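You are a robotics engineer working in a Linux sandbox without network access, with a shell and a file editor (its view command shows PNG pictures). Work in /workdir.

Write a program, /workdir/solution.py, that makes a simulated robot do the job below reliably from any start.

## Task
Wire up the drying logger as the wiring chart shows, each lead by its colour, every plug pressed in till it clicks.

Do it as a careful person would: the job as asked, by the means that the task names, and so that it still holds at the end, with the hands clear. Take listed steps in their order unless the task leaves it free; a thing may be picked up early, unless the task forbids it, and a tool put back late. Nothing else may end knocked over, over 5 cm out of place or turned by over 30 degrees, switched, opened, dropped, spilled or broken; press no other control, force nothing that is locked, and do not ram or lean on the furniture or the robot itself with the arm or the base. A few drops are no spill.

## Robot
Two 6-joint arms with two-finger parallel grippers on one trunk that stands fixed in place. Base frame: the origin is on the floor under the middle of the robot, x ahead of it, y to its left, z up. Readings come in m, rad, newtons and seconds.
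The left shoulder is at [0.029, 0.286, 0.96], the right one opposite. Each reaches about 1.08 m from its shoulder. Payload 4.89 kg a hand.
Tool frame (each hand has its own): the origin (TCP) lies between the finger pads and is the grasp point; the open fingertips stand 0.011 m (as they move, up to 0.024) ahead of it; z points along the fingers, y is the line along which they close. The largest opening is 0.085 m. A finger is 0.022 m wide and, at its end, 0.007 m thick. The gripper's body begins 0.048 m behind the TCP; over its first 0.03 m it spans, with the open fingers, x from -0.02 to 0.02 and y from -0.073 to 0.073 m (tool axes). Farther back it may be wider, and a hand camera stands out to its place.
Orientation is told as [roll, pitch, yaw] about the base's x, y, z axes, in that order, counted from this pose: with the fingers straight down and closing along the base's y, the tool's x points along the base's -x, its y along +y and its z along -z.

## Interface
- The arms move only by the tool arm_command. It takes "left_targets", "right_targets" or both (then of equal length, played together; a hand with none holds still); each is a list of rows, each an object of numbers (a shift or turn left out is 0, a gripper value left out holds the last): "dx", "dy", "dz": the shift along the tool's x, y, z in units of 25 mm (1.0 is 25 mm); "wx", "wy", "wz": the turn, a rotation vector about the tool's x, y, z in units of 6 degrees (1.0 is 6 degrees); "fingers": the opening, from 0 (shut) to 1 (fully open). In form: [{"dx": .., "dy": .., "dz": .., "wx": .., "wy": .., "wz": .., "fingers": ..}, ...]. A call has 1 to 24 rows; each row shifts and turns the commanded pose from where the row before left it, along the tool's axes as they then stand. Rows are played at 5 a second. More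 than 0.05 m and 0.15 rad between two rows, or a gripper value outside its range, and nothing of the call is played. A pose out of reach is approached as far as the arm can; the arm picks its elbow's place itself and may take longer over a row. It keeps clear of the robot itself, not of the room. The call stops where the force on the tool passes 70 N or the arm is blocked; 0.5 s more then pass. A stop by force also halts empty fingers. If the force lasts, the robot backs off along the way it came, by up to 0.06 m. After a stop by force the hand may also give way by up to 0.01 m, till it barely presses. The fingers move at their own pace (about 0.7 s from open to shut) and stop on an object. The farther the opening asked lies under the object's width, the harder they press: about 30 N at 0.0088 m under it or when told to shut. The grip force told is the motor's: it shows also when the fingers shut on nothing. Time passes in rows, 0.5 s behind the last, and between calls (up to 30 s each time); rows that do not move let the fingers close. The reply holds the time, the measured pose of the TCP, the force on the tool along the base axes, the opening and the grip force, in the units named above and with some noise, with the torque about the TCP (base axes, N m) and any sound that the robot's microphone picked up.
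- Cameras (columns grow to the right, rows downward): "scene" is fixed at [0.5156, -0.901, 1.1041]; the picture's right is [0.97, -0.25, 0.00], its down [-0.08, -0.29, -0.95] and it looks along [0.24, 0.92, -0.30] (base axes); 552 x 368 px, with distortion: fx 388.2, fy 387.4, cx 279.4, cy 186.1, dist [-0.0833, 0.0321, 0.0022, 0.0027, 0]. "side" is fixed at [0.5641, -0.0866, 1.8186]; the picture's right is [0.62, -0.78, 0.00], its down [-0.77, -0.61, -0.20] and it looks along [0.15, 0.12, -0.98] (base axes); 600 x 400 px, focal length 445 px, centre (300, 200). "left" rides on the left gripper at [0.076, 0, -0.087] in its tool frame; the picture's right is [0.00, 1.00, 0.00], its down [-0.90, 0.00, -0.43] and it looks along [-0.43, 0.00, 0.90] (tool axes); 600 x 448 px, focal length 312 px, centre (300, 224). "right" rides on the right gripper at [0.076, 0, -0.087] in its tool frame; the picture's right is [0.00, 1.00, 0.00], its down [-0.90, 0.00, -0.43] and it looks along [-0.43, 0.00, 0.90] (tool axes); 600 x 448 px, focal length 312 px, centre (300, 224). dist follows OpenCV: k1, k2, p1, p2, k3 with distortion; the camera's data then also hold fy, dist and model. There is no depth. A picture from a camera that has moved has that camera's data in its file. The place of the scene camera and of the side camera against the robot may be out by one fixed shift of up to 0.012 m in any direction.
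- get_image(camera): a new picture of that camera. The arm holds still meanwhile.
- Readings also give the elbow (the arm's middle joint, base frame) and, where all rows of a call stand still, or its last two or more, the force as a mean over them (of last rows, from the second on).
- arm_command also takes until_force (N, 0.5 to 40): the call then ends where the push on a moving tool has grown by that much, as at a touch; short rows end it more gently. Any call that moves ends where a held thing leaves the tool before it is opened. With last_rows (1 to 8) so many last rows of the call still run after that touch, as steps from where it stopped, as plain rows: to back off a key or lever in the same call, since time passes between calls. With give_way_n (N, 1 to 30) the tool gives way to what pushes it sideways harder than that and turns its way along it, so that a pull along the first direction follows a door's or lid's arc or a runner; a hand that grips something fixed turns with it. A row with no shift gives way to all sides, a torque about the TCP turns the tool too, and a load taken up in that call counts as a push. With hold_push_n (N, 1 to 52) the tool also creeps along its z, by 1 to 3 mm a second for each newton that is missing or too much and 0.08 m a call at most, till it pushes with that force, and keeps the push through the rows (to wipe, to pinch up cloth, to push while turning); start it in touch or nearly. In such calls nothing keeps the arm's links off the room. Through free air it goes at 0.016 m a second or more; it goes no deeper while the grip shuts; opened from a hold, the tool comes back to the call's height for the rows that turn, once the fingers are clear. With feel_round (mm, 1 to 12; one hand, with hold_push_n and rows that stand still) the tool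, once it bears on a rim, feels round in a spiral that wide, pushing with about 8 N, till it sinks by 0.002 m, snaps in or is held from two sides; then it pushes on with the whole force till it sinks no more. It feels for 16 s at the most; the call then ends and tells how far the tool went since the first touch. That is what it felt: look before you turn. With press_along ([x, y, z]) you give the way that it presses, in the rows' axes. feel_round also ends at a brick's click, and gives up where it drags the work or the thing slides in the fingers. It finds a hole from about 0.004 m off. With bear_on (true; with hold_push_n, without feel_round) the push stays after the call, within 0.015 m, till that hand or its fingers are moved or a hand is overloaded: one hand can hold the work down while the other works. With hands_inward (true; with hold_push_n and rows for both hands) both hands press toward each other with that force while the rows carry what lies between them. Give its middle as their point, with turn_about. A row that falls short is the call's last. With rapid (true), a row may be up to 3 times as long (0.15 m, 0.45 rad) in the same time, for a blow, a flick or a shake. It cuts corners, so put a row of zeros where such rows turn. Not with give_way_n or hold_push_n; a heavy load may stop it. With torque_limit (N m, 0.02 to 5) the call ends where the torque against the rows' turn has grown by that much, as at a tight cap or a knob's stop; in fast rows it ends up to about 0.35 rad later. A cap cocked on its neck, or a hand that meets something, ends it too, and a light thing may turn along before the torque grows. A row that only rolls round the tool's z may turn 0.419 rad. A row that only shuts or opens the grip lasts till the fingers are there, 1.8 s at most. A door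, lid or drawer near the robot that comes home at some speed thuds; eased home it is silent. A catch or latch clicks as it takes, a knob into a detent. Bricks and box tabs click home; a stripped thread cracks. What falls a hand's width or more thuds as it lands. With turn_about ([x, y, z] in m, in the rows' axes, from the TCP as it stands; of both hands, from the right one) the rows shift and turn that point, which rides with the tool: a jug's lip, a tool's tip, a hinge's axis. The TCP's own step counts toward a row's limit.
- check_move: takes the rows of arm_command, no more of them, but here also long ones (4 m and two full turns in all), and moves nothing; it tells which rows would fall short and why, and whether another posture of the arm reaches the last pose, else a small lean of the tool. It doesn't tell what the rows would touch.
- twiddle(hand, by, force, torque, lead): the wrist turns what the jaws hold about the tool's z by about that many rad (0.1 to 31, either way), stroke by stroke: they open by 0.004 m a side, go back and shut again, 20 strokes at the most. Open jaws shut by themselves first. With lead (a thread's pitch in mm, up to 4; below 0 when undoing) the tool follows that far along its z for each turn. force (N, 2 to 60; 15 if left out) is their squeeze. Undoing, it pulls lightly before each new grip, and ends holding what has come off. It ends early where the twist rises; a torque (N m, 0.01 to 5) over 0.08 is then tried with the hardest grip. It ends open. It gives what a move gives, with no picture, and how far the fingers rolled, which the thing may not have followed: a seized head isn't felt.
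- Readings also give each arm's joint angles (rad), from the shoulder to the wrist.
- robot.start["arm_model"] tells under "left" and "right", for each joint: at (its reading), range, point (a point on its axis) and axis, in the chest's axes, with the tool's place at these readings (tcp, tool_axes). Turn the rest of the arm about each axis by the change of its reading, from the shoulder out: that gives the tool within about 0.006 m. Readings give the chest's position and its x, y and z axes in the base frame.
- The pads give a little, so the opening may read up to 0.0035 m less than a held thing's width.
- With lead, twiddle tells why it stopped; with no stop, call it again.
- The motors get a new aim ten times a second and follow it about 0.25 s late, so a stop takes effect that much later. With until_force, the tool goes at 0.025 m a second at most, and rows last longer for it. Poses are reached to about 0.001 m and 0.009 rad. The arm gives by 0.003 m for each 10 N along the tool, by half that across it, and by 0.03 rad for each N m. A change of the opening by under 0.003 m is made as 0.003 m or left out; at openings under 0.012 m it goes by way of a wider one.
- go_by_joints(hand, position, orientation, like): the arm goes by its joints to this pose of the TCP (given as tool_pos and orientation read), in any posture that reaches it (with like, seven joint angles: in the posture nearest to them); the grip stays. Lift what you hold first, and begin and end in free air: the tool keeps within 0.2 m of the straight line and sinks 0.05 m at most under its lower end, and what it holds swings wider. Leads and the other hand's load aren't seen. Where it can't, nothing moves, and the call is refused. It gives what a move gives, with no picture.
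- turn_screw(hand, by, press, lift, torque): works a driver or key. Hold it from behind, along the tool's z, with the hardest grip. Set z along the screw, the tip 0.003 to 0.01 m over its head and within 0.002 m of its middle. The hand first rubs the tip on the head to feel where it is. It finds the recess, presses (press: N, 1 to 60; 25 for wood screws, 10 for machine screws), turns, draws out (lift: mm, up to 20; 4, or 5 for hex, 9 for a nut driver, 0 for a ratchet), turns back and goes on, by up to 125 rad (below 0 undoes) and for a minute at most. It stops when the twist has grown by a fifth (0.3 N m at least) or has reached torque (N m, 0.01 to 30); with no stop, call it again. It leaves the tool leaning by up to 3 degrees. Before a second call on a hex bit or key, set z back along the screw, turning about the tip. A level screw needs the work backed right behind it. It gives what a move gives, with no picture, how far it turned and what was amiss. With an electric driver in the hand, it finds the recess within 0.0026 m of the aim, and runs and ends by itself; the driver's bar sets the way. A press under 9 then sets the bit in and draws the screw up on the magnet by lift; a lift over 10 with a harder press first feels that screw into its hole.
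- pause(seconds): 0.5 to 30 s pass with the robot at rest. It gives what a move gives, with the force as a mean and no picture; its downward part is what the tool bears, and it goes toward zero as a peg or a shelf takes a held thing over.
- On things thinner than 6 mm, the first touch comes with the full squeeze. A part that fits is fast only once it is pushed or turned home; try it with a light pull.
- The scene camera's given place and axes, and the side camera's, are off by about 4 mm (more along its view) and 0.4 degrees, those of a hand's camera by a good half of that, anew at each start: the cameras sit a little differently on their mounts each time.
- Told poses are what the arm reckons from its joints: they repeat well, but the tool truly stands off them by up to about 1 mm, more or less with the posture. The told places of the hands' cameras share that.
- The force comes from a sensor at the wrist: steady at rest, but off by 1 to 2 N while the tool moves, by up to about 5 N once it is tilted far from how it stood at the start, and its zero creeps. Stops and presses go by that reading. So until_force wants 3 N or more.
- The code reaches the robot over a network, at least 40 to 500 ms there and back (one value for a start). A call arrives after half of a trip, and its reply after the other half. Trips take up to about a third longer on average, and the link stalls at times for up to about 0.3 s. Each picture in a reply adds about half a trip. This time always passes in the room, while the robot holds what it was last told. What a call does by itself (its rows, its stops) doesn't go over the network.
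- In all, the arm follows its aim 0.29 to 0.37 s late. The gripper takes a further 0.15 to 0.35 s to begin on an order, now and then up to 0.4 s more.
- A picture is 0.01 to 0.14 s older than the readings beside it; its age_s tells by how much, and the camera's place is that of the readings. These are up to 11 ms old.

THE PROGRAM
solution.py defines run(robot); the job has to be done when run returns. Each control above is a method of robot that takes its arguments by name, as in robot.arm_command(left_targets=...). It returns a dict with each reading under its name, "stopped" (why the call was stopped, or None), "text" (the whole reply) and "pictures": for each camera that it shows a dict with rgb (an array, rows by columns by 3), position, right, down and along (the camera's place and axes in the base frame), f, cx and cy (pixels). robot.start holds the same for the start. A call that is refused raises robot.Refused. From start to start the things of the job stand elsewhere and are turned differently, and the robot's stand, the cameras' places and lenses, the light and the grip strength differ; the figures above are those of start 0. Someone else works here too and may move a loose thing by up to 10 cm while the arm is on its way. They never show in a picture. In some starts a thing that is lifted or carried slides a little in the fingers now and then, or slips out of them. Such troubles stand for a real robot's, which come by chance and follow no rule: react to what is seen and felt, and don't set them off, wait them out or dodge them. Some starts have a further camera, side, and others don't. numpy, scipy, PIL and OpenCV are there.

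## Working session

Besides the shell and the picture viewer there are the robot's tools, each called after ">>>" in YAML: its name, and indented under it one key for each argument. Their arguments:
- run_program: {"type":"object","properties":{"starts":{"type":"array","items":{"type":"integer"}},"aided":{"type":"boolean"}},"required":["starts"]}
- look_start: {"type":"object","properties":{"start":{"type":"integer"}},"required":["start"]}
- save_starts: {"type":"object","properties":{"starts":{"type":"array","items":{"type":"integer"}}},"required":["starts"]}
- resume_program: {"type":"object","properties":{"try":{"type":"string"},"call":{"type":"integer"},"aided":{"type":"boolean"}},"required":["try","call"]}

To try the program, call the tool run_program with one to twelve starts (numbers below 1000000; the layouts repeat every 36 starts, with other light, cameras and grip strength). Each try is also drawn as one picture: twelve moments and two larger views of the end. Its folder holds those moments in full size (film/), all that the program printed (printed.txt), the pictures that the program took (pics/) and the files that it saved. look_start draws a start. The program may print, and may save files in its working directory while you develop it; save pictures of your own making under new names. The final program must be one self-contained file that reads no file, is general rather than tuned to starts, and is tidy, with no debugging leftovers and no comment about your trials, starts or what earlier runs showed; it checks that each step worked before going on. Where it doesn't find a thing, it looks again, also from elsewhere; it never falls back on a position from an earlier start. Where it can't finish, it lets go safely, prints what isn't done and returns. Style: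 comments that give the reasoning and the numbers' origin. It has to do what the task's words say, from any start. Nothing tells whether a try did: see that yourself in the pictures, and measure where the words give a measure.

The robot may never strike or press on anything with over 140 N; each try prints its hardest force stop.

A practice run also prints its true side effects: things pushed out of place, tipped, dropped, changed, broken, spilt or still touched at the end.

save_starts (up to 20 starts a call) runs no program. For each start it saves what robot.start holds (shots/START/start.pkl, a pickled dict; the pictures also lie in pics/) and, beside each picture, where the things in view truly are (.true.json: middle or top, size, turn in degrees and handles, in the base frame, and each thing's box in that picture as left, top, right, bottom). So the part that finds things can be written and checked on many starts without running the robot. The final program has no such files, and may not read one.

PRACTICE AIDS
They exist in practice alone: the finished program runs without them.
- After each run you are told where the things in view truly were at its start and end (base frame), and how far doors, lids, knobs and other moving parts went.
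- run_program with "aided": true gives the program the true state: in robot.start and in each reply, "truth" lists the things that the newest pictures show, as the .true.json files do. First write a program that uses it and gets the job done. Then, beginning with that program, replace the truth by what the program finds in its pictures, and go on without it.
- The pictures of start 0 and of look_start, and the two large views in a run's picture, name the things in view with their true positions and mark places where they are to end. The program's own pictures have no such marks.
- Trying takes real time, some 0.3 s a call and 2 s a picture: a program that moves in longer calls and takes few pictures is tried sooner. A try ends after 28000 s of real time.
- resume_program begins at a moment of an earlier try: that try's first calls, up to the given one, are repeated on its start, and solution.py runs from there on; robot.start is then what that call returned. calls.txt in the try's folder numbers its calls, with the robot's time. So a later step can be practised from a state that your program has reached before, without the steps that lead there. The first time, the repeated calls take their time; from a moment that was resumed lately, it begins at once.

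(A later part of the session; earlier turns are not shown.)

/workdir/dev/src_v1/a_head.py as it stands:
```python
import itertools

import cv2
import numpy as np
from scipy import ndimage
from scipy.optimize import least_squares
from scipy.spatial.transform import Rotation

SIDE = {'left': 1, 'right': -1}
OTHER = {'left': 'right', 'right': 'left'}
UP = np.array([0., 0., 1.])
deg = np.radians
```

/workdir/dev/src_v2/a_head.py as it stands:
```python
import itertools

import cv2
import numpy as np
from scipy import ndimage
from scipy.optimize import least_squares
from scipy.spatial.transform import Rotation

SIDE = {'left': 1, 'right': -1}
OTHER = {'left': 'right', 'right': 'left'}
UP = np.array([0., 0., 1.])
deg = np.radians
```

```bash
cd /workdir && ls && cat dev/build.sh && wc -l src/*.py && cat src/a_head.py src/b_motion.py
```

```text
__pycache__
dev
log.txt
pics
runs
shots
solution.py
src
start0
v
#!/bin/bash
# dev: with logging (and extra files); final: without
cd /workdir
if [ "$1" = final ]; then cat src/*.py | grep -v 'log(' > solution.py; else cat src/*.py dev/aided.py "$@" > solution.py; fi
python -m py_compile solution.py && wc -l solution.py
   27 src/a_head.py
  180 src/b_motion.py
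   56 src/c_camera.py
   93 src/d_board.py
  190 src/e_leads.py
  665 src/g_job.py
 1211 total
"""Wires up the drying logger: five leads, ten plugs.

The hand cameras find the row of sockets and the leads. Each hand takes one plug of a lead, so the
cord never drags. The fingers lean by 45 degrees as they grip; half a turn of the wrist then swings
the pin from level to straight down. The pin is felt into its hole and pressed till it clicks.
Plugs that lie crowded, crossed or out of reach are first moved to a better place.

Lengths are in metres, angles in radians, forces in newtons, places in the base frame.
"""
import itertools
from functools import partial

import cv2
import numpy as np
from scipy import ndimage
from scipy.optimize import least_squares
from scipy.spatial.transform import Rotation

SIDE = {'left': 1, 'right': -1}
OTHER = {'left': 'right', 'right': 'left'}
UP = np.array([0., 0., 1.])
deg = np.radians


class Trouble(Exception):
    """A step did not work."""


# ---------------------------------------------------------------- arms

FINGERS_DOWN = np.diag([-1., 1., -1.])
FULL_OPENING = 0.085
ROLL_LIMIT = 3.054  # the last joint's range, from the arm model


def turn(axis, angle):
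    return cv2.Rodrigues(np.multiply(axis, angle, dtype=float))[0]


def heading(azimuth):
    return np.array([np.cos(azimuth), np.sin(azimuth), 0.])


def wrap(angle):
    return (angle + np.pi) % (2 * np.pi) - np.pi


def axes_of(aim):
    """Tool axes of an aim [x, y, z, azimuth, lean, roll].

    The fingers lean from straight down toward the azimuth. At roll 0 the camera rides under the
    leaning hand, at roll +-pi on top of it. Aims are interpolated number by number, so the sign
    of the roll decides which way round the wrist goes.
    """
    azimuth, lean, roll = aim[3:]
    return turn(UP, azimuth) @ turn([0, -1, 0], lean) @ FINGERS_DOWN @ turn(UP, roll)


def aim_at(place, azimuth, lean, roll, point=(0., 0., 0.)):
    """The aim that puts a point given in tool axes at a place."""
    aim = np.r_[place, azimuth, lean, roll].astype(float)
    aim[:3] -= axes_of(aim) @ point
    return aim


def raised(aim, height):
    return aim + [0, 0, height, 0, 0, 0]


class Posture:
    """Where the links of an arm are at an aim, in closed form; lengths from the arm model."""

    def __init__(self, hand, aim):
        mirror = np.array([1., SIDE[hand], 1.])
        aim = aim * np.r_[mirror, SIDE[hand], 1, SIDE[hand]]  # the right arm mirrors the left
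        tcp, (x, y, z) = aim[:3], axes_of(aim).T
        shoulder = np.array([0.06, 0.42, 0.96])
        wrist = tcp - 0.242 * z
        dx, dy = (wrist - shoulder)[:2]
        plane = np.arctan2(dy, dx) + np.arcsin(0.134 / np.hypot(dx, dy))
        outward = heading(plane + np.pi / 2)
        link = np.cross(z, outward)
        self.bend = np.linalg.norm(link)  # 0 at the wrist's singularity
        link /= self.bend
        unrolled = axes_of(aim * [1, 1, 1, 1, 1, 0])[:, 1]
        self.roll = np.arctan2(-unrolled @ link, unrolled @ np.cross(link, z)) - aim[5]
        knuckle = wrist - 0.1 * link
        forearm = knuckle + 0.127 * outward
        self.stretch = np.linalg.norm(forearm - shoulder)
        way = (forearm - shoulder) / self.stretch
        along = min(0.425, (0.425 ** 2 - 0.392 ** 2 + self.stretch ** 2) / (2 * self.stretch))
        elbow = shoulder + along * way + np.sqrt(0.425 ** 2 - along ** 2) * np.cross(way, outward)
        # Balls that cover the hand (opened a third) and the arm; radii estimated from pictures.
        balls = [(tcp + 0.004 * z, 0.03), (tcp - 0.05 * z, 0.05), (tcp - 0.1 * z, 0.05),
                 (tcp + 0.085 * x - 0.098 * z, 0.034), (tcp + 0.05 * x - 0.11 * z, 0.025),
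                 (tcp - 0.15 * z, 0.045), (tcp - 0.2 * z, 0.045), (wrist - 0.015 * z, 0.058),
                 (wrist - 0.05 * link, 0.048), (knuckle - 0.015 * link, 0.058),
                 (knuckle + 0.06 * outward, 0.048), (forearm - 0.015 * outward, 0.058)]
        balls += [(forearm + k * (elbow - forearm), 0.055) for k in np.linspace(0.15, 1, 6)]
        self.centres = np.array([centre for centre, _ in balls]) * mirror
        self.radii = np.array([radius for _, radius in balls])

    def reachable(self):
        """Short of the full stretch of 0.817 m, off the wrist's singularity and within the roll's range."""
        return self.stretch < 0.805 and self.bend > 0.3 and abs(self.roll) < ROLL_LIMIT - 0.02

    def gap(self, other):
        apart = np.linalg.norm(self.centres[:, None] - other.centres[None], axis=2)
        return (apart - self.radii[:, None] - other.radii[None]).min()


class Arms:
    """Moves the two hands along aims and keeps the newest readings."""

    def __init__(self, robot):
        self.robot = robot
        self.reading = robot.start
        self.clicks = 0
        self.sprung = {hand: np.zeros(3) for hand in SIDE}  # how far the commanded pose is ahead in a push
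        self.aim = {}
        for hand in SIDE:  # the hands start with their fingers down
            place, axes = self.pose(hand)
            self.aim[hand] = np.r_[place, np.arctan2(-axes[0, 1], axes[1, 1]), 0, 0]

    def pose(self, hand):
        told = Rotation.from_euler('xyz', self.reading[hand + '_orientation']).as_matrix()
        return np.array(self.reading[hand + '_tool_pos']), told @ FINGERS_DOWN

    def point(self, hand, in_tool):
        place, axes = self.pose(hand)
        return place + axes @ in_tool

    def force(self, hand):
        return np.array(self.reading[hand + '_ft_force'])

    def opening(self, hand):
        return self.reading[hand + '_gripper_width']

    def path(self, legs, pace=0.04):
        """Both hands' aims, row by row, through legs; a leg is {hand: aim}, pace a row's length."""
        steps = [dict(self.aim)]
        for leg in legs:
            start = steps[-1]
            change = {hand: leg.get(hand, aim) - aim for hand, aim in start.items()}
            count = int(np.ceil(max(max(np.linalg.norm(c[:3]) / pace, np.abs(c[3:]).sum() / 0.13)
                                    for c in change.values())))
            steps += [{hand: start[hand] + change[hand] * k / count for hand in SIDE} for k in range(1, count + 1)]
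        return steps

    def go(self, *legs, pace=0.04, fingers=None, **options):
        """Goes through legs and tells whether it got to their end.

        The rows start from the measured pose, which takes out what earlier moves left over.
        """
        steps = self.path(legs, pace)
        rows = {hand: [] for hand in SIDE if any(hand in leg for leg in legs)}
        poses = {hand: (self.pose(hand)[0] + self.sprung[hand], self.pose(hand)[1]) for hand in rows}
        for step in steps[1:] or steps:
            spins = {hand: Rotation.from_matrix(poses[hand][1].T @ axes_of(step[hand])).as_rotvec() for hand in rows}
            shifts = {hand: step[hand][:3] - poses[hand][0] for hand in rows}
            # A row may hold 0.05 m and 0.15 rad at the most.
            parts = 1 + int(max(max(np.linalg.norm(shifts[h]) / 0.049, np.linalg.norm(spins[h]) / 0.148) for h in rows))
            for hand, _ in itertools.product(rows, range(parts)):
                place, axes = poses[hand]
                rows[hand].append(row_of(axes.T @ shifts[hand] / parts, spins[hand] / parts, fingers))
                poses[hand] = place + shifts[hand] / parts, axes @ turn(spins[hand], 1 / parts)
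        done = self.play(rows, **options)
        self.aim = steps[-1] if done else min(steps, key=self.distance)
        self.sprung.update({hand: np.zeros(3) for hand in rows})
        return done

    def distance(self, aims):
        """How far the hands stand from some aims; a turn counts with a lever of 0.1 m."""
        return sum(np.linalg.norm(aim[:3] - self.pose(hand)[0]) + 0.1 * np.linalg.norm(axes_of(aim) - self.pose(hand)[1])
                   for hand, aim in aims.items())

    def nudge(self, hand, shift, pace=0.002, **options):
        """Shifts the commanded pose, so that a push which the tool has built up stays."""
        count = 1 + int(np.linalg.norm(shift) / pace)
        place, axes = self.pose(hand)
        done = self.play({hand: [row_of(axes.T @ shift / count, np.zeros(3))] * count}, **options)
        self.aim[hand] = np.r_[self.pose(hand)[0], self.aim[hand][3:]]
        # After a stop by force the hand gives way, and the commanded pose with it.
        self.sprung[hand] = place + self.sprung[hand] + shift - self.pose(hand)[0] if done else np.zeros(3)
        return done

    def grip(self, hands, opening):
        self.play({hand: [{'fingers': opening / FULL_OPENING}] for hand in hands})

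    def play(self, rows, **options):
        for first in range(0, len(next(iter(rows.values()))), 24):
            part = {hand + '_targets': some[first:first + 24] for hand, some in rows.items()}
            try:
                self.reading = self.robot.arm_command(**part, **options)
            except self.robot.Refused as refusal:
                raise Trouble(f'a move was refused: {refusal}') from refusal
            self.clicks += any(sound in str(self.reading.get('heard')) for sound in ('snap', 'click'))
            if self.reading['stopped']:
                return False
        return True


def row_of(shift, spin, opening=None):
    row = dict(zip(('dx', 'dy', 'dz', 'wx', 'wy', 'wz'), map(float, np.r_[shift / 0.025, spin / deg(6)])))
    if opening is not None:
        row['fingers'] = opening / FULL_OPENING
    return row
```

```bash
cd /workdir && cat src/g_job.py
```

```text
# ---------------------------------------------------------------- the job

# The wiring chart behind the logger: each lead's two sockets, by the hand that serves them.
CHART = {'green': {'left': 'BOOK', 'right': 'IN 1'}, 'blue': {'left': 'AIR', 'right': 'IN 4'},
         'white': {'left': 'IN 3', 'right': 'DRIP'}, 'yellow': {'left': 'OUT 1', 'right': 'FAN'},
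         'red': {'left': 'OUT 2', 'right': 'ALARM'}}
ROW_MIDDLE = -0.022  # to the left of the logger's middle; the robot stands about in front of it
LEAN = deg(45)
PIN = np.array([np.sin(LEAN), 0., np.cos(LEAN)])  # the way a held plug points, in tool axes
# Points of the fingers in tool axes: they are 22 mm wide and, nearly shut, end 24 mm ahead of the TCP.
FINGERTIP = np.array([0., 0., 0.0235])
CORNER = np.array([-0.011, 0., 0.0235])  # lowest while a plug is picked up
HEEL = np.array([0.011, 0., 0.024])  # lowest while it is plugged in
GRIP_BACK = 0.008  # the grip is on the body's rear half, so that the fingers stay above the socket
GRIPPED = (-0.014, -0.002)  # the stretch of a plug beside which the fingers come down
PICK_OPENING = 0.024  # 5 mm of play on either side of a plug
SLACK = 16  # degrees; within that play the closing pads turn a plug into line
PIN_LENGTH = 0.014
STIFFNESS = 1700  # N/m, of an arm that pushes down in the slanting posture
SAFE = 0.2  # height of travel over the table; the board's parts are 12 cm high at the most
HANG = 0.45  # held this high by one plug, a lead of 0.38 m hangs free
STRIP = -0.08  # wired cords hang down to this far in front of the sockets
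ROUNDS = 40  # five leads, and ample turns for tidying and second tries


class Job:
    def __init__(self, robot):
        self.robot, self.arms, self.board = robot, Arms(robot), Board()
        self.table = None
        self.held = {}  # by hand: the tip of its plug in tool axes
        self.taken_at = {}  # by hand: the aim at which it gripped
        self.free_force = {}  # by hand: the force that it reads over a socket, touching nothing
        self.entered = set()  # the hands whose pin is in a hole
        self.plugged, self.clicked = set(), set()  # sockets
        self.tries, self.mishaps = dict.fromkeys(COLOURS, 0), dict.fromkeys(COLOURS, 0)

    def open_sockets(self, colour):
        return {hand: name for hand, name in CHART[colour].items() if name not in self.plugged}

    # ---- moving

    def fits_room(self, posture):
        """Whether an arm reaches and stays off the table, the board's parts and the shelves at the sides."""
        x, y, z = (posture.centres[1:] - self.board.pose[:3]).T
        r = posture.radii[1:]
        shelves = (x + r > -0.42) & (np.abs(y - ROW_MIDDLE) + r > 0.58)
        table = (x + r > -0.3) & (z - r < 0.002)
        parts = (x + r > 0.03) & (z - r < 0.12)
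        return posture.reachable() and not (shelves | table | parts).any()

    def can(self, hand, *aims):
        return all(self.fits_room(Posture(hand, aim)) for aim in aims)

    def move(self, *legs, **options):
        if not self.arms.go(*legs, **options):
            raise Trouble(f"a move was stopped: {self.arms.reading['stopped']}")
        self.check_grips()

    def check_grips(self):
        for hand in self.held:
            if not self.holds_plug(hand):
                raise Trouble(f'the {hand} hand has lost its plug')

    def holds_plug(self, hand):
        return 0.0105 < self.arms.opening(hand) < 0.0145  # the body is 13 mm wide, the boot under 9

    def travel(self, goals, **options):
        """Goes up, across and down: both hands at once where they keep 2 cm apart, else in turn."""
        def legs(hands):
            up, across = ({h: raised(aims[h], max(self.board.table + SAFE - aims[h][2], 0)) for h in hands}
                          for aims in (self.arms.aim, goals))
            return [up, across, {h: goals[h] for h in hands}]

        def gap(route):
            steps = self.arms.path(route)[1:]
            return min([0.02] + [Posture('left', s['left']).gap(Posture('right', s['right'])) for s in steps])

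        route = legs(goals)
        if gap(route) < 0.02:
            in_turn = [[leg for hand in order for leg in legs([hand])] for order in itertools.permutations(goals)]
            route = max([route] + in_turn, key=gap)
            if gap(route) < 0:
                raise Trouble("the arms are in each other's way")
        self.move(*route, **options)

    def mirrored(self, ahead, aside, height, azimuth=0, lean=0, roll=0):
        """Aims for both hands, given for the left one from the row's middle; angles in degrees."""
        return {hand: np.r_[self.board.pose[:3] + [ahead, ROW_MIDDLE + aside * s, height],
                            deg([azimuth * s, lean, roll * s])] for hand, s in SIDE.items()}

    def parking(self):
        """High and to the side, where an arm leaves the whole table to the other."""
        return self.mirrored(-0.11, 0.42, 0.45, 10, 20, 120)

    def make_way(self, goal, hand):
        """Takes one hand to a goal while the other goes out of its way."""
        self.travel({**self.parking(), hand: goal}, fingers=PICK_OPENING)

    # ---- looking

    def look(self, hand):
        picture = self.robot.get_image(camera=hand)['pictures'][hand]
        return View(hand, picture, self.board.mount[hand])

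    def look_from(self, *legs):
        self.move(*legs, fingers=PICK_OPENING)
        return [self.look(hand) for hand in SIDE]

    def survey(self):
        """Finds the row of sockets from above, then measures it and the cameras from all working postures."""
        views = []
        for lookouts in ([(0.73, 0.22, 1.05), (0.83, 0.28, 0.93)], [(0.8, 0.14, 0.98), (0.8, 0.36, 0.98)],
                         [(0.7, 0.3, 0.98), (0.87, 0.18, 1.)]):
            for x, y, z in lookouts:
                views += self.look_from({hand: np.array([x, y * s, z, 0, 0, 0]) for hand, s in SIDE.items()})
            if self.board.locate(views) > 0.45:
                break
        else:
            raise Trouble('the sockets were not found')
        views += self.look_from(self.mirrored(-0.085, 0.13, 0.19, -20, 25))
        views += self.look_from(self.mirrored(-0.085, 0.16, 0.13, 0, 45))
        views += self.look_from(self.mirrored(-0.125, 0.2, 0.21, 0, 45), self.mirrored(-0.125, 0.2, 0.21, 5, 45, 180),
                                self.mirrored(-0.085, 0.14, 0.11, 0, 45, 180))
        for view in views:
            self.board.add(view, 0.009)
        if len({name for _, name, _ in self.board.sightings}) < 8:
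            raise Trouble('too few sockets were seen')
        self.board.fit()
        log('board', self.board.pose, 'score', self.board.locate.__func__(copy.copy(self.board), views[:4]), len(self.board.sightings), len({name for _, name, _ in self.board.sightings}))

    def overview(self):
        """Maps the table, from further places till all loose plugs are seen; checks the plugged ones too."""
        views = []
        for ahead, aside in ((-0.165, 0.22), (-0.11, 0.33), (-0.13, 0.13), (-0.21, 0.38), (-0.22, 0.15)):
            self.travel(self.mirrored(ahead, aside, 0.29), fingers=PICK_OPENING)
            views += [self.look(hand) for hand in SIDE]
            empty = {name for name in self.plugged for view in views[-2:]
                     if find_ring(view, self.board.socket(name), 0.002) is not None}
            if empty: log('EMPTY', empty)
            self.plugged -= empty
            self.clicked -= empty
            loose = [colour for colour in COLOURS if self.open_sockets(colour)]
            self.table = Table(views, self.board, loose)
            if all(len(self.table.plugs[colour]) >= len(self.open_sockets(colour)) for colour in loose):
                return

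    def sight(self, hand, plug, reach):
        """Finds a plug again from close by, since it may have been moved; gives it and the table there."""
        view = self.look(hand)
        table = Table([view], self.board, [plug.colour])
        for seen in sorted(table.plugs[plug.colour], key=lambda p: np.linalg.norm(p.centre - plug.centre)):
            if np.linalg.norm(seen.centre - plug.centre) < reach:
                table.refine(seen, view)
                return seen, table
        raise Trouble(f'a {plug.colour} plug is not where it was')

    # ---- planning grips

    def slant_aim(self, hand, plug, off=0):
        """The grip for plugging in: from behind, the camera on top, the fingers' corner on the table."""
        corner = np.r_[plug.centre[:2], self.board.table] - GRIP_BACK * heading(plug.azimuth)
        return aim_at(corner, plug.azimuth + off, LEAN, np.pi * SIDE[hand], CORNER)

    def slant_grip(self, hand, plug, slack=SLACK):
        """That grip, turned off the plug's line as little as the arm's reach allows, or None."""
        for off in sorted(range(-slack, slack + 1, 2), key=abs):
            aim = self.slant_aim(hand, plug, deg(off))
            if self.can(hand, aim, raised(aim, 0.07)):
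                return aim
        return None

    def top_grip(self, hand, plug, goal):
        """Aims that take a plug from straight above and put it down at a goal, or None."""
        options = []
        for flip in range(-2, 3):
            aims = [aim_at(np.r_[p.centre[:2], self.board.table + 0.001], 0, 0,
                           flip * np.pi - plug.azimuth - wrap(p.azimuth - plug.azimuth), FINGERTIP)
                    for p in (plug, goal)]
            if all(self.can(hand, aim, raised(aim, 0.07)) for aim in aims):
                options.append(aims)
        return min(options, key=lambda aims: abs(aims[0][5]) + abs(aims[1][5]), default=None)

    def mover(self, plug, goal):
        """The hand that can shift a plug to a goal, the nearer one first, or None."""
        hands = sorted(SIDE, key=lambda hand: -SIDE[hand] * (plug.centre[1] + goal.centre[1]))
        return next((hand for hand in hands if self.top_grip(hand, plug, goal)), None)

    def better_place(self, hand, plug, partner):
        """The nearest clear place where a hand takes a plug with ease, on its side of the partner."""
        options = []
        for ahead, aside, twist in itertools.product(np.arange(-0.2, STRIP - 0.01, 0.02), span(0.3, 0.02),
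                                                     deg(span(60, 15))):
            goal = Plug(plug.colour, [self.board.pose[0] + ahead, plug.centre[1] + aside, plug.centre[2]],
                        plug.azimuth + twist)
            # Once it is let go, the springy cord undoes two thirds of a twist; and a plug that is
            # moved sideways swings round the lead's bend as if on an arm of 0.3 m.
            landed = goal.turned(plug.offset(goal.centre)[1] / 0.3 - 0.65 * twist)
            way = goal.centre - partner
            # Room for a finger between the two plugs, and slack in the cord.
            if way[1] * SIDE[hand] > 0.045 and np.linalg.norm(way) < 0.24 and abs(landed.azimuth) < deg(50):
                effort = np.linalg.norm(goal.centre - plug.centre) / 0.1 + abs(twist) / deg(60)
                options.append((effort + self.table.clutter(landed, 0.027) / 20, goal, landed))
        for _, goal, landed in sorted(options, key=lambda option: option[0]):
            easy = all(self.slant_grip(hand, landed.turned(deg(off)), 0) is not None for off in (-4, 4))
            if easy and self.mover(plug, goal):
                return goal
        return None

    def free_places(self, colour):
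        """Where a lead is laid down: its left and its right plug, in easy reach of both hands."""
        def pair(y):
            return {hand: Plug(colour, self.board.pose[:3] + [-0.12, ROW_MIDDLE + y + 0.085 * s, AXIS_HEIGHT], 0)
                    for hand, s in SIDE.items()}

        def cost(y):
            return sum(self.table.clutter(plug, 0.04) for plug in pair(y).values()) + 300 * abs(y)

        return pair(min(span(0.12, 0.02), key=cost))

    # ---- picking up and putting down

    def close(self, hand, tip):
        self.arms.grip([hand], 0)
        log('  grip', self.arms.opening(hand), self.arms.reading[hand + '_grip_force'])
        if not self.holds_plug(hand):
            self.arms.grip([hand], PICK_OPENING)
            raise Trouble(f'the {hand} hand missed its plug')
        self.held[hand], self.taken_at[hand] = tip, self.arms.aim[hand]

    def let_go(self, hands):
        self.arms.grip(hands, PICK_OPENING)
        for hand in hands:
            self.held.pop(hand, None)
            self.entered.discard(hand)

    def set_down(self, aims, *legs):
        """Goes through legs, lowers the hands till they touch or reach their aims, and lets go."""
        self.move(*legs, {hand: raised(aim, 0.018) for hand, aim in aims.items()}, pace=0.02)
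        for hand, aim in aims.items():
            self.arms.go({hand: raised(aim, 0.001)}, pace=0.003, until_force=5)
        self.let_go(list(aims))
        self.move({hand: raised(aim, 0.07) for hand, aim in aims.items()}, pace=0.02)

    def take_from_above(self, hand, plug, goal):
        """Grips a plug from straight above; gives the aim that puts it down at the goal."""
        take, put = self.top_grip(hand, plug, goal)
        # The camera rides 76 mm along the tool's x; from here it sees the plug clear of the fingers.
        self.make_way(raised(take, 0.08) - np.r_[0.035 * axes_of(take)[:, 0], 0, 0, 0], hand)
        plug, table = self.sight(hand, plug, 0.02)
        # The grip goes off centre where that keeps the fingers, 7 mm thick, off the plug's neighbours.
        aside = min(span(0.004, 0.002), key=lambda aside: 1000 * abs(aside) + sum(
            table.crowding(plug, (-0.011, 0.011), (aside + edge, aside + edge + 0.009)) for edge in (-0.02, 0.011)))
        plug.centre += aside * heading(plug.azimuth + np.pi / 2)
        take, put = self.top_grip(hand, plug, goal) or (take, put)
        self.move({hand: raised(take, 0.018)}, pace=0.025)
        self.arms.go({hand: take}, pace=0.002, until_force=6)
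        log('  top grip', aside, 'height', self.arms.point(hand, FINGERTIP)[2] - self.board.table)
        self.close(hand, FINGERTIP)
        return put

    def shift(self, plug, goal):
        """Moves one plug to a goal, just high enough to pass over the others."""
        hand = self.mover(plug, goal)
        log('shift', hand, plug, '->', goal)
        put = self.take_from_above(hand, plug, goal)
        self.set_down({hand: put}, {hand: raised(self.arms.aim[hand], 0.025)}, {hand: raised(put, 0.025)})

    def lay_out(self, hand, put, side):
        """Lifts a lead by one plug till it hangs free and lays it down as a U, the pins ahead."""
        def at(ahead, aside, height):
            return {hand: put + [ahead, -side * aside, height, 0, 0, 0]}

        now = self.arms.aim[hand]
        self.move({hand: raised(now, self.board.table + HANG - now[2])}, at(0.05, 0.11, HANG), pace=0.025)
        self.robot.pause(seconds=1.5)  # lets the swinging die down
        # The free plug lands first; the hand then traces the U while it sinks by the cord's length.
< truncated lines 279-397 >
...th(hand, socket)

    def enter(self, hand, socket):
        """Feels a pin 6 mm deep into its hole."""
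        frame = turn(UP, self.arms.aim[hand][3])
        # A touch beside the hole tells how far the plug really stands out of the fingers.
        self.move({hand: self.over(hand, socket + frame @ [0, 0.004, 0.014])}, pace=0.02)
        self.free_force[hand] = self.arms.force(hand)
        self.held[hand] = self.held[hand] - self.push(hand, socket, 0.012, 5, 0.0015) * PIN
        # The hole catches a pin 1.5 mm off. The pads fix it sideways, so most tries lie fore and aft.
        for ahead, aside in [(0, 0), (-2, 0), (2, 0), (-4, 0), (4, 0), (0, 2), (0, -2), (-6, 0), (6, 0), (-8, 0), (8, 0)]:
            clear = raised(self.arms.aim[hand], max(self.depth(hand, socket) + 0.003, 0))
            self.move({hand: clear}, {hand: self.over(hand, socket + frame @ [ahead, aside, 3] / 1000)}, pace=0.004)
            depth = self.push(hand, socket, 0.01, 5)
            # A plug that leans jams in the hole's mouth, but it turns easily between the pads: after two
            # firmer pushes the hand goes one way, then the other, till the plug stands upright and sinks.
            for way in np.array([0] * 2 + [1] * 9 + [-1] * 16) * (-1 if ahead > 0 else 1):
                if not 0.0008 < depth < 0.006:
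                    break
                if way:
                    log('  rock', way)
                    self.arms.nudge(hand, 0.002 * way * frame[:, 0], until_force=10)
                depth = self.push(hand, socket, 0.011, 11)
            if depth >= 0.006:
                self.entered.add(hand)
                return
        raise Trouble('a plug did not find its hole')

    def bear_down(self, hand, clicks, travel):
        """Pushes down in steps till one step past the click, or by a travel; gives the greatest force.

        A step adds 10 N at the most, so five reach the 45 N that a tight plug may want. The click
        can come 2 mm short of the seat, hence the last step. A push from the side would wedge the
        pin in its hole, so each step gives way to half of it.
        """
        arms, forces = self.arms, []
        lowest = arms.pose(hand)[0][2] - travel
        for step in range(5):
            last = arms.clicks > clicks and step > 0
            sideways = (arms.force(hand) - self.free_force[hand])[:2]
            arms.nudge(hand, np.r_[sideways / 2, -10] / STIFFNESS)
            forces.append(arms.force(hand)[2])
            log('  bear', hand, '%.1f' % (1000 * (arms.pose(hand)[0][2] - lowest)), forces[-1], arms.opening(hand), arms.reading.get('heard') or '', (arms.force(hand) - self.free_force[hand])[:2])
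            if last or arms.pose(hand)[0][2] < lowest:
                break
        return max(forces)

    def press_shoulder(self, hand, socket, clicks):
        """Presses on the top of a plug's body, 28 mm over the socket, with the fingers round the boot."""
        arms = self.arms
        above = aim_at(socket + 0.04 * UP, *arms.aim[hand][3:], HEEL)
        self.move({hand: np.r_[arms.aim[hand][:2], above[2:]]}, {hand: above}, pace=0.005)
        arms.grip([hand], 0.0085)
        arms.nudge(hand, -0.016 * UP, until_force=5)
        log('  SHOULDER', hand, np.round((arms.point(hand, HEEL) - socket) * 1000, 1), arms.force(hand), arms.opening(hand))
        self.bear_down(hand, clicks, 0.012)
        arms.grip([hand], PICK_OPENING)

    def press_home(self, hand, socket, name):
        """Presses an entered plug in till it clicks, and lets go of it."""
        arms, clicks = self.arms, self.arms.clicks
        start = arms.force(hand)[2]
        force = self.bear_down(hand, clicks, PIN_LENGTH + 0.002 - self.depth(hand, socket))
        if arms.clicks == clicks and force - start < 8:
            raise Trouble('a plug tipped over beside its hole')
        slid = self.depth(hand, socket) > PIN_LENGTH + 0.002
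        self.let_go([hand])
        self.plugged.add(name)
        # The pads hold some 25 N by friction. Where they slid, the plug may not be home.
        for attempt in range(3):
            if arms.clicks == clicks or (slid and attempt == 0):
                self.press_shoulder(hand, socket, clicks)
        if arms.clicks > clicks:
            self.clicked.add(name)
        else: log('NO CLICK', hand)

    def back_off(self, hands):
        """Draws open fingers back along themselves, out from under the cords, then up."""
        if hands:
            back = {h: self.arms.aim[h] - np.r_[0.06 * axes_of(self.arms.aim[h])[:, 2], 0, 0, 0] for h in hands}
            self.move(back, pace=0.012)
            self.move({hand: aim + [-0.08, 0, 0.1, 0, 0, 0] for hand, aim in back.items()}, pace=0.025)

    def wire(self, plugs):
        """Plugs in the loose plugs of one lead, given as {hand: plug} in the order of picking."""
        colour = next(iter(plugs.values())).colour
        for take, (hand, plug) in zip((self.take_first, self.take_second), plugs.items()):
            take(hand, plug)
        sockets = self.carry(colour)
        # Both pins go in before either is pressed: till then the lead can still be laid down again.
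        for hand in plugs:
            self.enter(hand, sockets[hand])
        try:
            for hand in plugs:
                self.press_home(hand, sockets[hand], CHART[colour][hand])
        finally:
            self.back_off([hand for hand in plugs if hand not in self.held])

    # ---- after a mishap

    def lay_down(self, colour, hands):
        """Puts a lead that some hands still hold back on the table, where it is easy to take again."""
        arms, places = self.arms, self.free_places(colour)
        up, hand = self.lifted(hands), hands[0]
        height, _, lean, roll = arms.aim[hand][2:]
        upturned = lean > 0 and abs(roll) < deg(90)
        if len(hands) == 1:
            self.travel({OTHER[hand]: self.parking()[OTHER[hand]]})
        if len(hands) == 1 and not upturned and (height < self.board.table + 0.07 or lean == 0):  # hardly lifted
            self.set_down({hand: self.taken_at[hand]})
        elif len(hands) < len(self.open_sockets(colour)):  # the other plug dangles
            self.lay_out(hand, self.slant_aim(hand, places[hand]), SIDE[hand])
        else:
            middle = np.mean([self.board.socket(name)[1] for name in CHART[colour].values()])
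            if len(hands) == 1:  # the other plug is home, and its cord is short
                places[hand].centre[1] = middle + 0.04 * SIDE[hand]
            ready, rolled = self.turning_aims(hands, middle)
            puts = {h: self.slant_aim(h, places[h]) for h in hands}
            self.set_down(puts, up, *([rolled] if upturned else []), ready,
                          {h: put + [-0.1, 0, 0.15, 0, 0, 0] for h, put in puts.items()})

    def recover(self, colour):
        """Frees the hands without dropping anything."""
        arms = self.arms
        hands = [hand for hand in self.held if arms.opening(hand) > 0.003]  # a cord counts too
        entered = {hand: raised(arms.aim[hand], 0.03) for hand in self.entered}
        self.held, self.entered = {}, set()
        try:
            if entered:
                self.move(entered, pace=0.004)
            if hands:
                self.lay_down(colour, hands)
        except Trouble:
            log('LAST RESORT')
            for hand in hands:  # straight down, on whatever lies below
                arms.nudge(hand, (self.board.table - arms.point(hand, FINGERTIP)[2]) * UP, 0.005, until_force=5)
                self.let_go([hand])

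    # ---- deciding

    def ends(self, colour):
        """A lead's loose plugs by hand; seen along its U, the left plug is the left hand's."""
        plugs, hands = self.table.plugs[colour], list(self.open_sockets(colour))
        if len(hands) == len(plugs) == 2:
            chord, bulge = plugs[1].centre - plugs[0].centre, self.table.centroid(colour) - plugs[0].centre
            to_the_left = chord[1] if abs(chord[1]) > 0.04 else np.cross(chord, bulge)[2]
            plugs = plugs[::-1] if to_the_left > 0 else plugs
        return dict(zip(hands, plugs))

    def faults(self, colour):
        """How badly each loose plug of a lead lies for its hand, in the order of picking; 0 is well."""
        ends, mishaps = self.ends(colour), self.mishaps[colour]
        middle = np.mean([plug.centre[1] for plug in ends.values()])
        order = sorted(ends, key=lambda hand: SIDE[hand] * middle)  # the hand that has to reach across first
        if abs(middle) < 0.08 and (self.slant_grip(order[0], ends[order[0]], 8) is None or mishaps % 3 == 2):
            order.reverse()
        faults = {}
        for hand in order:
            plug = ends[hand]
            crowding = self.table.crowding(plug, GRIPPED)
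            # As a rule only the first plug must be in reach as it lies; pulling on it turns the second.
            # The close view may differ by some degrees from this one.
            out_of_reach = self.slant_grip(hand, plug, SLACK - 4 if hand == order[0] or mishaps else 60) is None
            # Of two crowded plugs, the less crowded is the easier to move away.
            faults[hand] = ((crowding > 15) * (1 + 15 / (crowding + 1)) + out_of_reach
                            + max(abs(plug.azimuth) - deg(60), 0))
        return faults

    def crossings(self, colours):
        """Shifts that unhook two leads which lie over each other by turns, the shortest first.

        At a crossing, the upper lead's plug goes over the lower one's and down on its other side.
        """
        legs = {plug: self.table.leg(plug) for colour in colours for plug in self.table.plugs[colour]}
        over = {}  # how far along its leg one plug's cord crosses the end of another's leg
        for (upper, leg), (lower, lower_leg) in itertools.permutations(legs.items(), 2):
            misses = np.linalg.norm(leg - lower_leg[-1], axis=1)
            if upper.colour != lower.colour and misses.min() < 0.009:
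                over[upper, lower] = misses.argmin()
        shifts = []
        for upper, lower in sorted(over, key=lambda pair: over[pair] + len(legs[pair[1]])):
            if not any(self.table.shows(lower.colour, legs[plug][-1]) for plug in self.table.plugs[upper.colour]):
                continue  # the upper lead lies under a third one, and comes free with that
            side = -np.sign(lower.offset(upper.centre)[1])
            places = lower.points(span(0.05, 0.01), side * np.arange(0.024, 0.045, 0.003)).reshape(-1, 3)
            goals = [Plug(upper.colour, place, lower.azimuth) for place in places
                     if -0.22 < place[0] - self.board.pose[0] < -0.07]  # on the table, short of the board
            # The plug keeps its distance from the crossing, so that the rest of its cord stays.
            crossing = legs[lower][-1]
            goals.sort(key=lambda goal: self.table.clutter(goal, 0.022) / 1000
                       + abs(np.linalg.norm(goal.centre - crossing) - np.linalg.norm(upper.centre - crossing)))
            if goals and self.tries[upper.colour] < 3 and self.mover(upper, goals[0]):
                shifts.append((upper, goals[0]))
        return shifts

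    def tend(self, colour):
        """The action that wires a free lead or puts one of its plugs right, or None."""
        ends, faults = self.ends(colour), self.faults(colour)
        if not any(faults.values()):
            return partial(self.wire, {hand: ends[hand] for hand in faults})
        for hand in sorted((hand for hand in faults if faults[hand]), key=faults.get, reverse=True):
            other = OTHER[hand]
            partner = ends[other].centre if other in ends else self.board.socket(CHART[colour][other])
            goal = self.better_place(hand, ends[hand], partner)
            if goal:
                return partial(self.shift, ends[hand], goal)
        return None

    def decide(self):
        """The next thing to do, as a colour and an action."""
        table = self.table
        whole = [colour for colour, plugs in table.plugs.items() if len(plugs) >= len(self.open_sockets(colour))]
        covered = [colour for colour in whole if len(self.open_sockets(colour)) == 2 and not table.is_free(colour)]
        log('plugs', table.plugs, 'covered', covered, 'faults', {c: {h[0]: round(float(f), 1) for h, f in self.faults(c).items()} for c in whole if c not in covered})

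        def urgency(colour, tidying):
            """First what lies where wired cords will hang, then what is ready, last what has failed."""
            ahead = max(plug.centre[0] for plug in table.plugs[colour]) - self.board.pose[0]
            return ahead + 2 * (ahead > STRIP) - tidying - 0.4 * self.mishaps[colour]

        options = [(urgency(colour, any(self.faults(colour).values())), colour, None)
                   for colour in whole if colour not in covered]
        options += [(urgency(plug.colour, 1.5), plug.colour, partial(self.shift, plug, goal))
                    for plug, goal in self.crossings(covered)[:1]]
        for _, colour, action in sorted(options, key=lambda option: option[0], reverse=True):
            action = action or self.tend(colour)
            if action:
                return colour, action
        plugs = [plug for colour, some in table.plugs.items() for plug in some if len(self.open_sockets(colour)) == 2]
        if not plugs:
            raise Trouble('no loose plug was found that a hand can take')
        plug = min(plugs, key=lambda p: table.crowding(p, (-0.012, 0.012)) + 40 * self.tries[p.colour])
        return plug.colour, partial(self.pull_free, plug)

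    def do(self):
        """Looks afresh before every action, and once more when all is wired."""
        self.survey()
        idle = 0
        for _ in range(ROUNDS):
            colour = None
            try:
                self.overview()
                if not self.table.plugs:
                    break
                log(f'--- step at call {self.robot.n}, clock', self.arms.reading['clock'])
                colour, action = self.decide()
                self.tries[colour] += 1
                action()
            except Trouble as trouble:
                print(f'Trying again: {trouble}.')
                log('TROUBLE', colour, trouble); self.show('trouble')
                if colour:
                    self.mishaps[colour] += 1
                    self.recover(colour)
            idle = 0 if colour else idle + 1
            if idle == 3:
                break
        self.travel(self.parking())


def run(robot):
    job = Job(robot)
    try:
        job.do()
    except Trouble as trouble:
        print(f'Stopped: {trouble}.')
    missing = [f"the {colour} lead's plug in {name}" + (' did not click' if name in job.plugged else '')
               for colour, names in CHART.items() for name in names.values() if name not in job.clicked]
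    print('Not done: ' + '; '.join(missing) + '.' if missing else 'All ten plugs clicked home.')
```

```bash
cd /workdir && sed -n 270,402p src/g_job.py
```

```text
    def lay_out(self, hand, put, side):
        """Lifts a lead by one plug till it hangs free and lays it down as a U, the pins ahead."""
        def at(ahead, aside, height):
            return {hand: put + [ahead, -side * aside, height, 0, 0, 0]}

        now = self.arms.aim[hand]
        self.move({hand: raised(now, self.board.table + HANG - now[2])}, at(0.05, 0.11, HANG), pace=0.025)
        self.robot.pause(seconds=1.5)  # lets the swinging die down
        # The free plug lands first; the hand then traces the U while it sinks by the cord's length.
        self.set_down({hand: put}, at(0.04, 0.11, 0.40), at(-0.05, 0.11, 0.33), at(-0.13, 0.11, 0.24),
                      at(-0.13, 0, 0.14))

    def pull_free(self, plug):
        """Draws a tangled lead out by one plug and lays it down afresh."""
        side = 'left' if plug.offset(self.table.centroid(plug.colour))[1] < 0 else 'right'
        goal = self.free_places(plug.colour)[side]
        hand = self.mover(plug, goal)
        log('pull free', hand, plug, side)
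        if hand is None:
            raise Trouble(f'a {plug.colour} plug is out of reach')
        self.lay_out(hand, self.take_from_above(hand, plug, goal), SIDE[side])

    def close_up(self, hand, plug):
        """The aim from which a hand looks at a plug: a feasible slant, drawn back and up."""
        aim = self.slant_grip(hand, plug, 90)
        if aim is None:
            raise Trouble(f'a {plug.colour} plug is out of reach')
        return raised(aim, 0.06) - np.r_[0.07 * heading(aim[3]), 0, 0, 0]

    def pick(self, hand, plug, table):
        """Takes a plug in the slanting grip and lifts it off the table."""
        arms = self.arms
        aim = self.slant_grip(hand, plug)
        if aim is None or table.crowding(plug, GRIPPED) > 30:
            raise Trouble(f'a {plug.colour} plug lies badly')
        self.move({hand: raised(aim, 0.02)}, pace=0.025)
        # The pads need all of the plug's small height, so the fingers feel for the table first.
        arms.go({hand: raised(aim, 0.004)}, pace=0.004, until_force=6)
        arms.nudge(hand, -0.009 * UP, pace=0.001, until_force=4)
        log('pick', hand, plug, 'off %.0f' % np.degrees(aim[3] - plug.azimuth), 'floor %.1f' % (1000 * (arms.point(hand, CORNER)[2] - self.board.table)))
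        floor = np.clip(arms.point(hand, CORNER)[2], self.board.table - 0.0015, self.board.table + 0.0015)
        arms.go({hand: raised(aim, floor - self.board.table + 0.0006)})
        place, axes = arms.pose(hand)
        middle = np.r_[plug.centre[:2], floor + AXIS_HEIGHT] + GRIP_BACK * (heading(aim[3]) - heading(plug.azimuth))
        self.close(hand, axes.T @ (middle - place) * [1, 0, 1] + TIP * PIN)  # the pads centre it
        self.move({hand: raised(aim, 0.03)}, pace=0.012)

    def make_room(self, hand, plug, aims, apart):
        """Moves the hand that holds a plug so that the other has room for its aims; tells if it moved."""
        s, now = SIDE[hand], self.arms.aim[hand]
        postures = [Posture(OTHER[hand], raised(aim, height)) for aim in aims for height in (0, 0.06, 0.12, 0.18)]
        corner = now[:3] + axes_of(now) @ CORNER
        options = [] if apart else [(0, now)]
        for dx, dy, azimuth, roll in itertools.product((-0.04, 0, 0.04), np.arange(0, 0.25, 0.02), deg(span(45, 15)),
                                                       deg([180, 160, 140])):
            place = np.r_[corner[:2] + [dx, dy * s], self.board.table + 0.035]
            # Within the cord's length and short of the board; turning the hand disturbs the lead least.
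            if apart < np.linalg.norm(place - plug.centre) < 0.31 and place[0] < self.board.pose[0] - 0.07:
                cost = np.hypot(dx, dy) / 0.1 + 0.25 * abs(azimuth - now[3]) + 0.15 * (np.pi - roll) + 0.01
                options.append((cost, aim_at(place, azimuth, LEAN, roll * s, CORNER)))
        for cost, aim in sorted(options, key=lambda option: option[0]):
            posture = Posture(hand, aim)
            # A move drags the other plug a little, so it is made with room to spare.
            if self.fits_room(posture) and all(posture.gap(p) > (0.035 if cost else 0.012) for p in postures):
                if cost:
                    log('make room', hand, np.round(aim - now, 2))
                    self.move({hand: aim}, pace=0.015)
                return cost > 0
        raise Trouble('the hands have no room side by side')

    def take_first(self, hand, plug):
        self.make_way(self.close_up(hand, plug), hand)
        self.pick(hand, *self.sight(hand, plug, 0.02))

    def take_second(self, hand, plug):
        """Takes a lead's other plug, looking at it again whenever the first hand has moved."""
        first, table = OTHER[hand], None
        for _ in range(8):
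            # Pulling the first plug aside turns the second one's pin outward, which suits its hand.
            turned_in = table and self.slant_grip(hand, plug, 8) is None and plug.azimuth * SIDE[hand] < 0
            apart = np.linalg.norm(self.arms.point(first, CORNER) - plug.centre) + 0.03 if turned_in else 0
            watch = self.close_up(hand, plug)
            moved = self.make_room(first, plug, [watch, self.slant_grip(hand, plug, 90)], apart)
            if table and not moved:
                self.pick(hand, plug, table)
                return
            (self.move if table else self.travel)({hand: watch})
            plug, table = self.sight(hand, plug, 0.08)
        raise Trouble('the hands have no room side by side')

    # ---- plugging in

    def lifted(self, hands):
        return {hand: np.r_[self.arms.aim[hand][:2], self.board.table + SAFE, self.arms.aim[hand][3:]]
                for hand in hands}

    def turning_aims(self, hands, middle):
        """Aims before and after the wrists' half turn: apart for the cameras, yet the cord slack."""
        return [{hand: aims[hand] + [0, middle - self.board.pose[1] - ROW_MIDDLE, 0, 0, 0, 0] for hand in hands}
                for aims in (self.mirrored(-0.12, 0.12, SAFE, 0, 45, 140), self.mirrored(-0.1, 0.14, SAFE, -10, 45))]

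    def over(self, hand, place):
        """The aim that holds the pin upright, its tip at a place; the wrists turn outward to keep apart."""
        return aim_at(place, deg(-10) * SIDE[hand], LEAN, 0, self.held[hand])

    def carry(self, colour):
        """Brings the held plugs over their sockets; gives the sockets' places as seen from there."""
        sockets = {hand: self.board.socket(name) for hand, name in CHART[colour].items()}
        middle = np.mean([socket[1] for socket in sockets.values()])
        self.move(self.lifted(self.held), *self.turning_aims(self.held, middle), pace=0.025)
        self.move({hand: self.over(hand, sockets[hand] + 0.08 * UP) for hand in self.held}, pace=0.025)
        for hand in self.held:
            ring = find_ring(self.look(hand), sockets[hand], 0.003)
            log('ring', hand, None if ring is None else np.round((ring - sockets[hand]) * 1000, 1))
            if ring is not None:  # a cord may hide it; then the survey's place holds
                sockets[hand] = ring
        self.move({hand: self.over(hand, sockets[hand] + 0.02 * UP) for hand in self.held}, pace=0.02)
        return sockets

    def depth(self, hand, socket):
        return (socket - self.arms.point(hand, self.held[hand]))[2]

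    def push(self, hand, socket, depth, force, pace=0.001):
        """Pushes a plug down, to a depth or a force at the most; gives the depth reached."""
        self.arms.nudge(hand, (self.depth(hand, socket) - depth) * UP, pace=pace, until_force=force)
        log('  push', hand, force, np.round((self.arms.point(hand, self.held[hand]) - socket) * 1000, 1), self.arms.force(hand)[2], self.arms.reading.get('heard') or '')
        self.check_grips()
        return self.depth(hand, socket)

    def enter(self, hand, socket):
        """Feels a pin 6 mm deep into its hole."""
        frame = turn(UP, self.arms.aim[hand][3])
        # A touch beside the hole tells how far the plug really stands out of the fingers.
```

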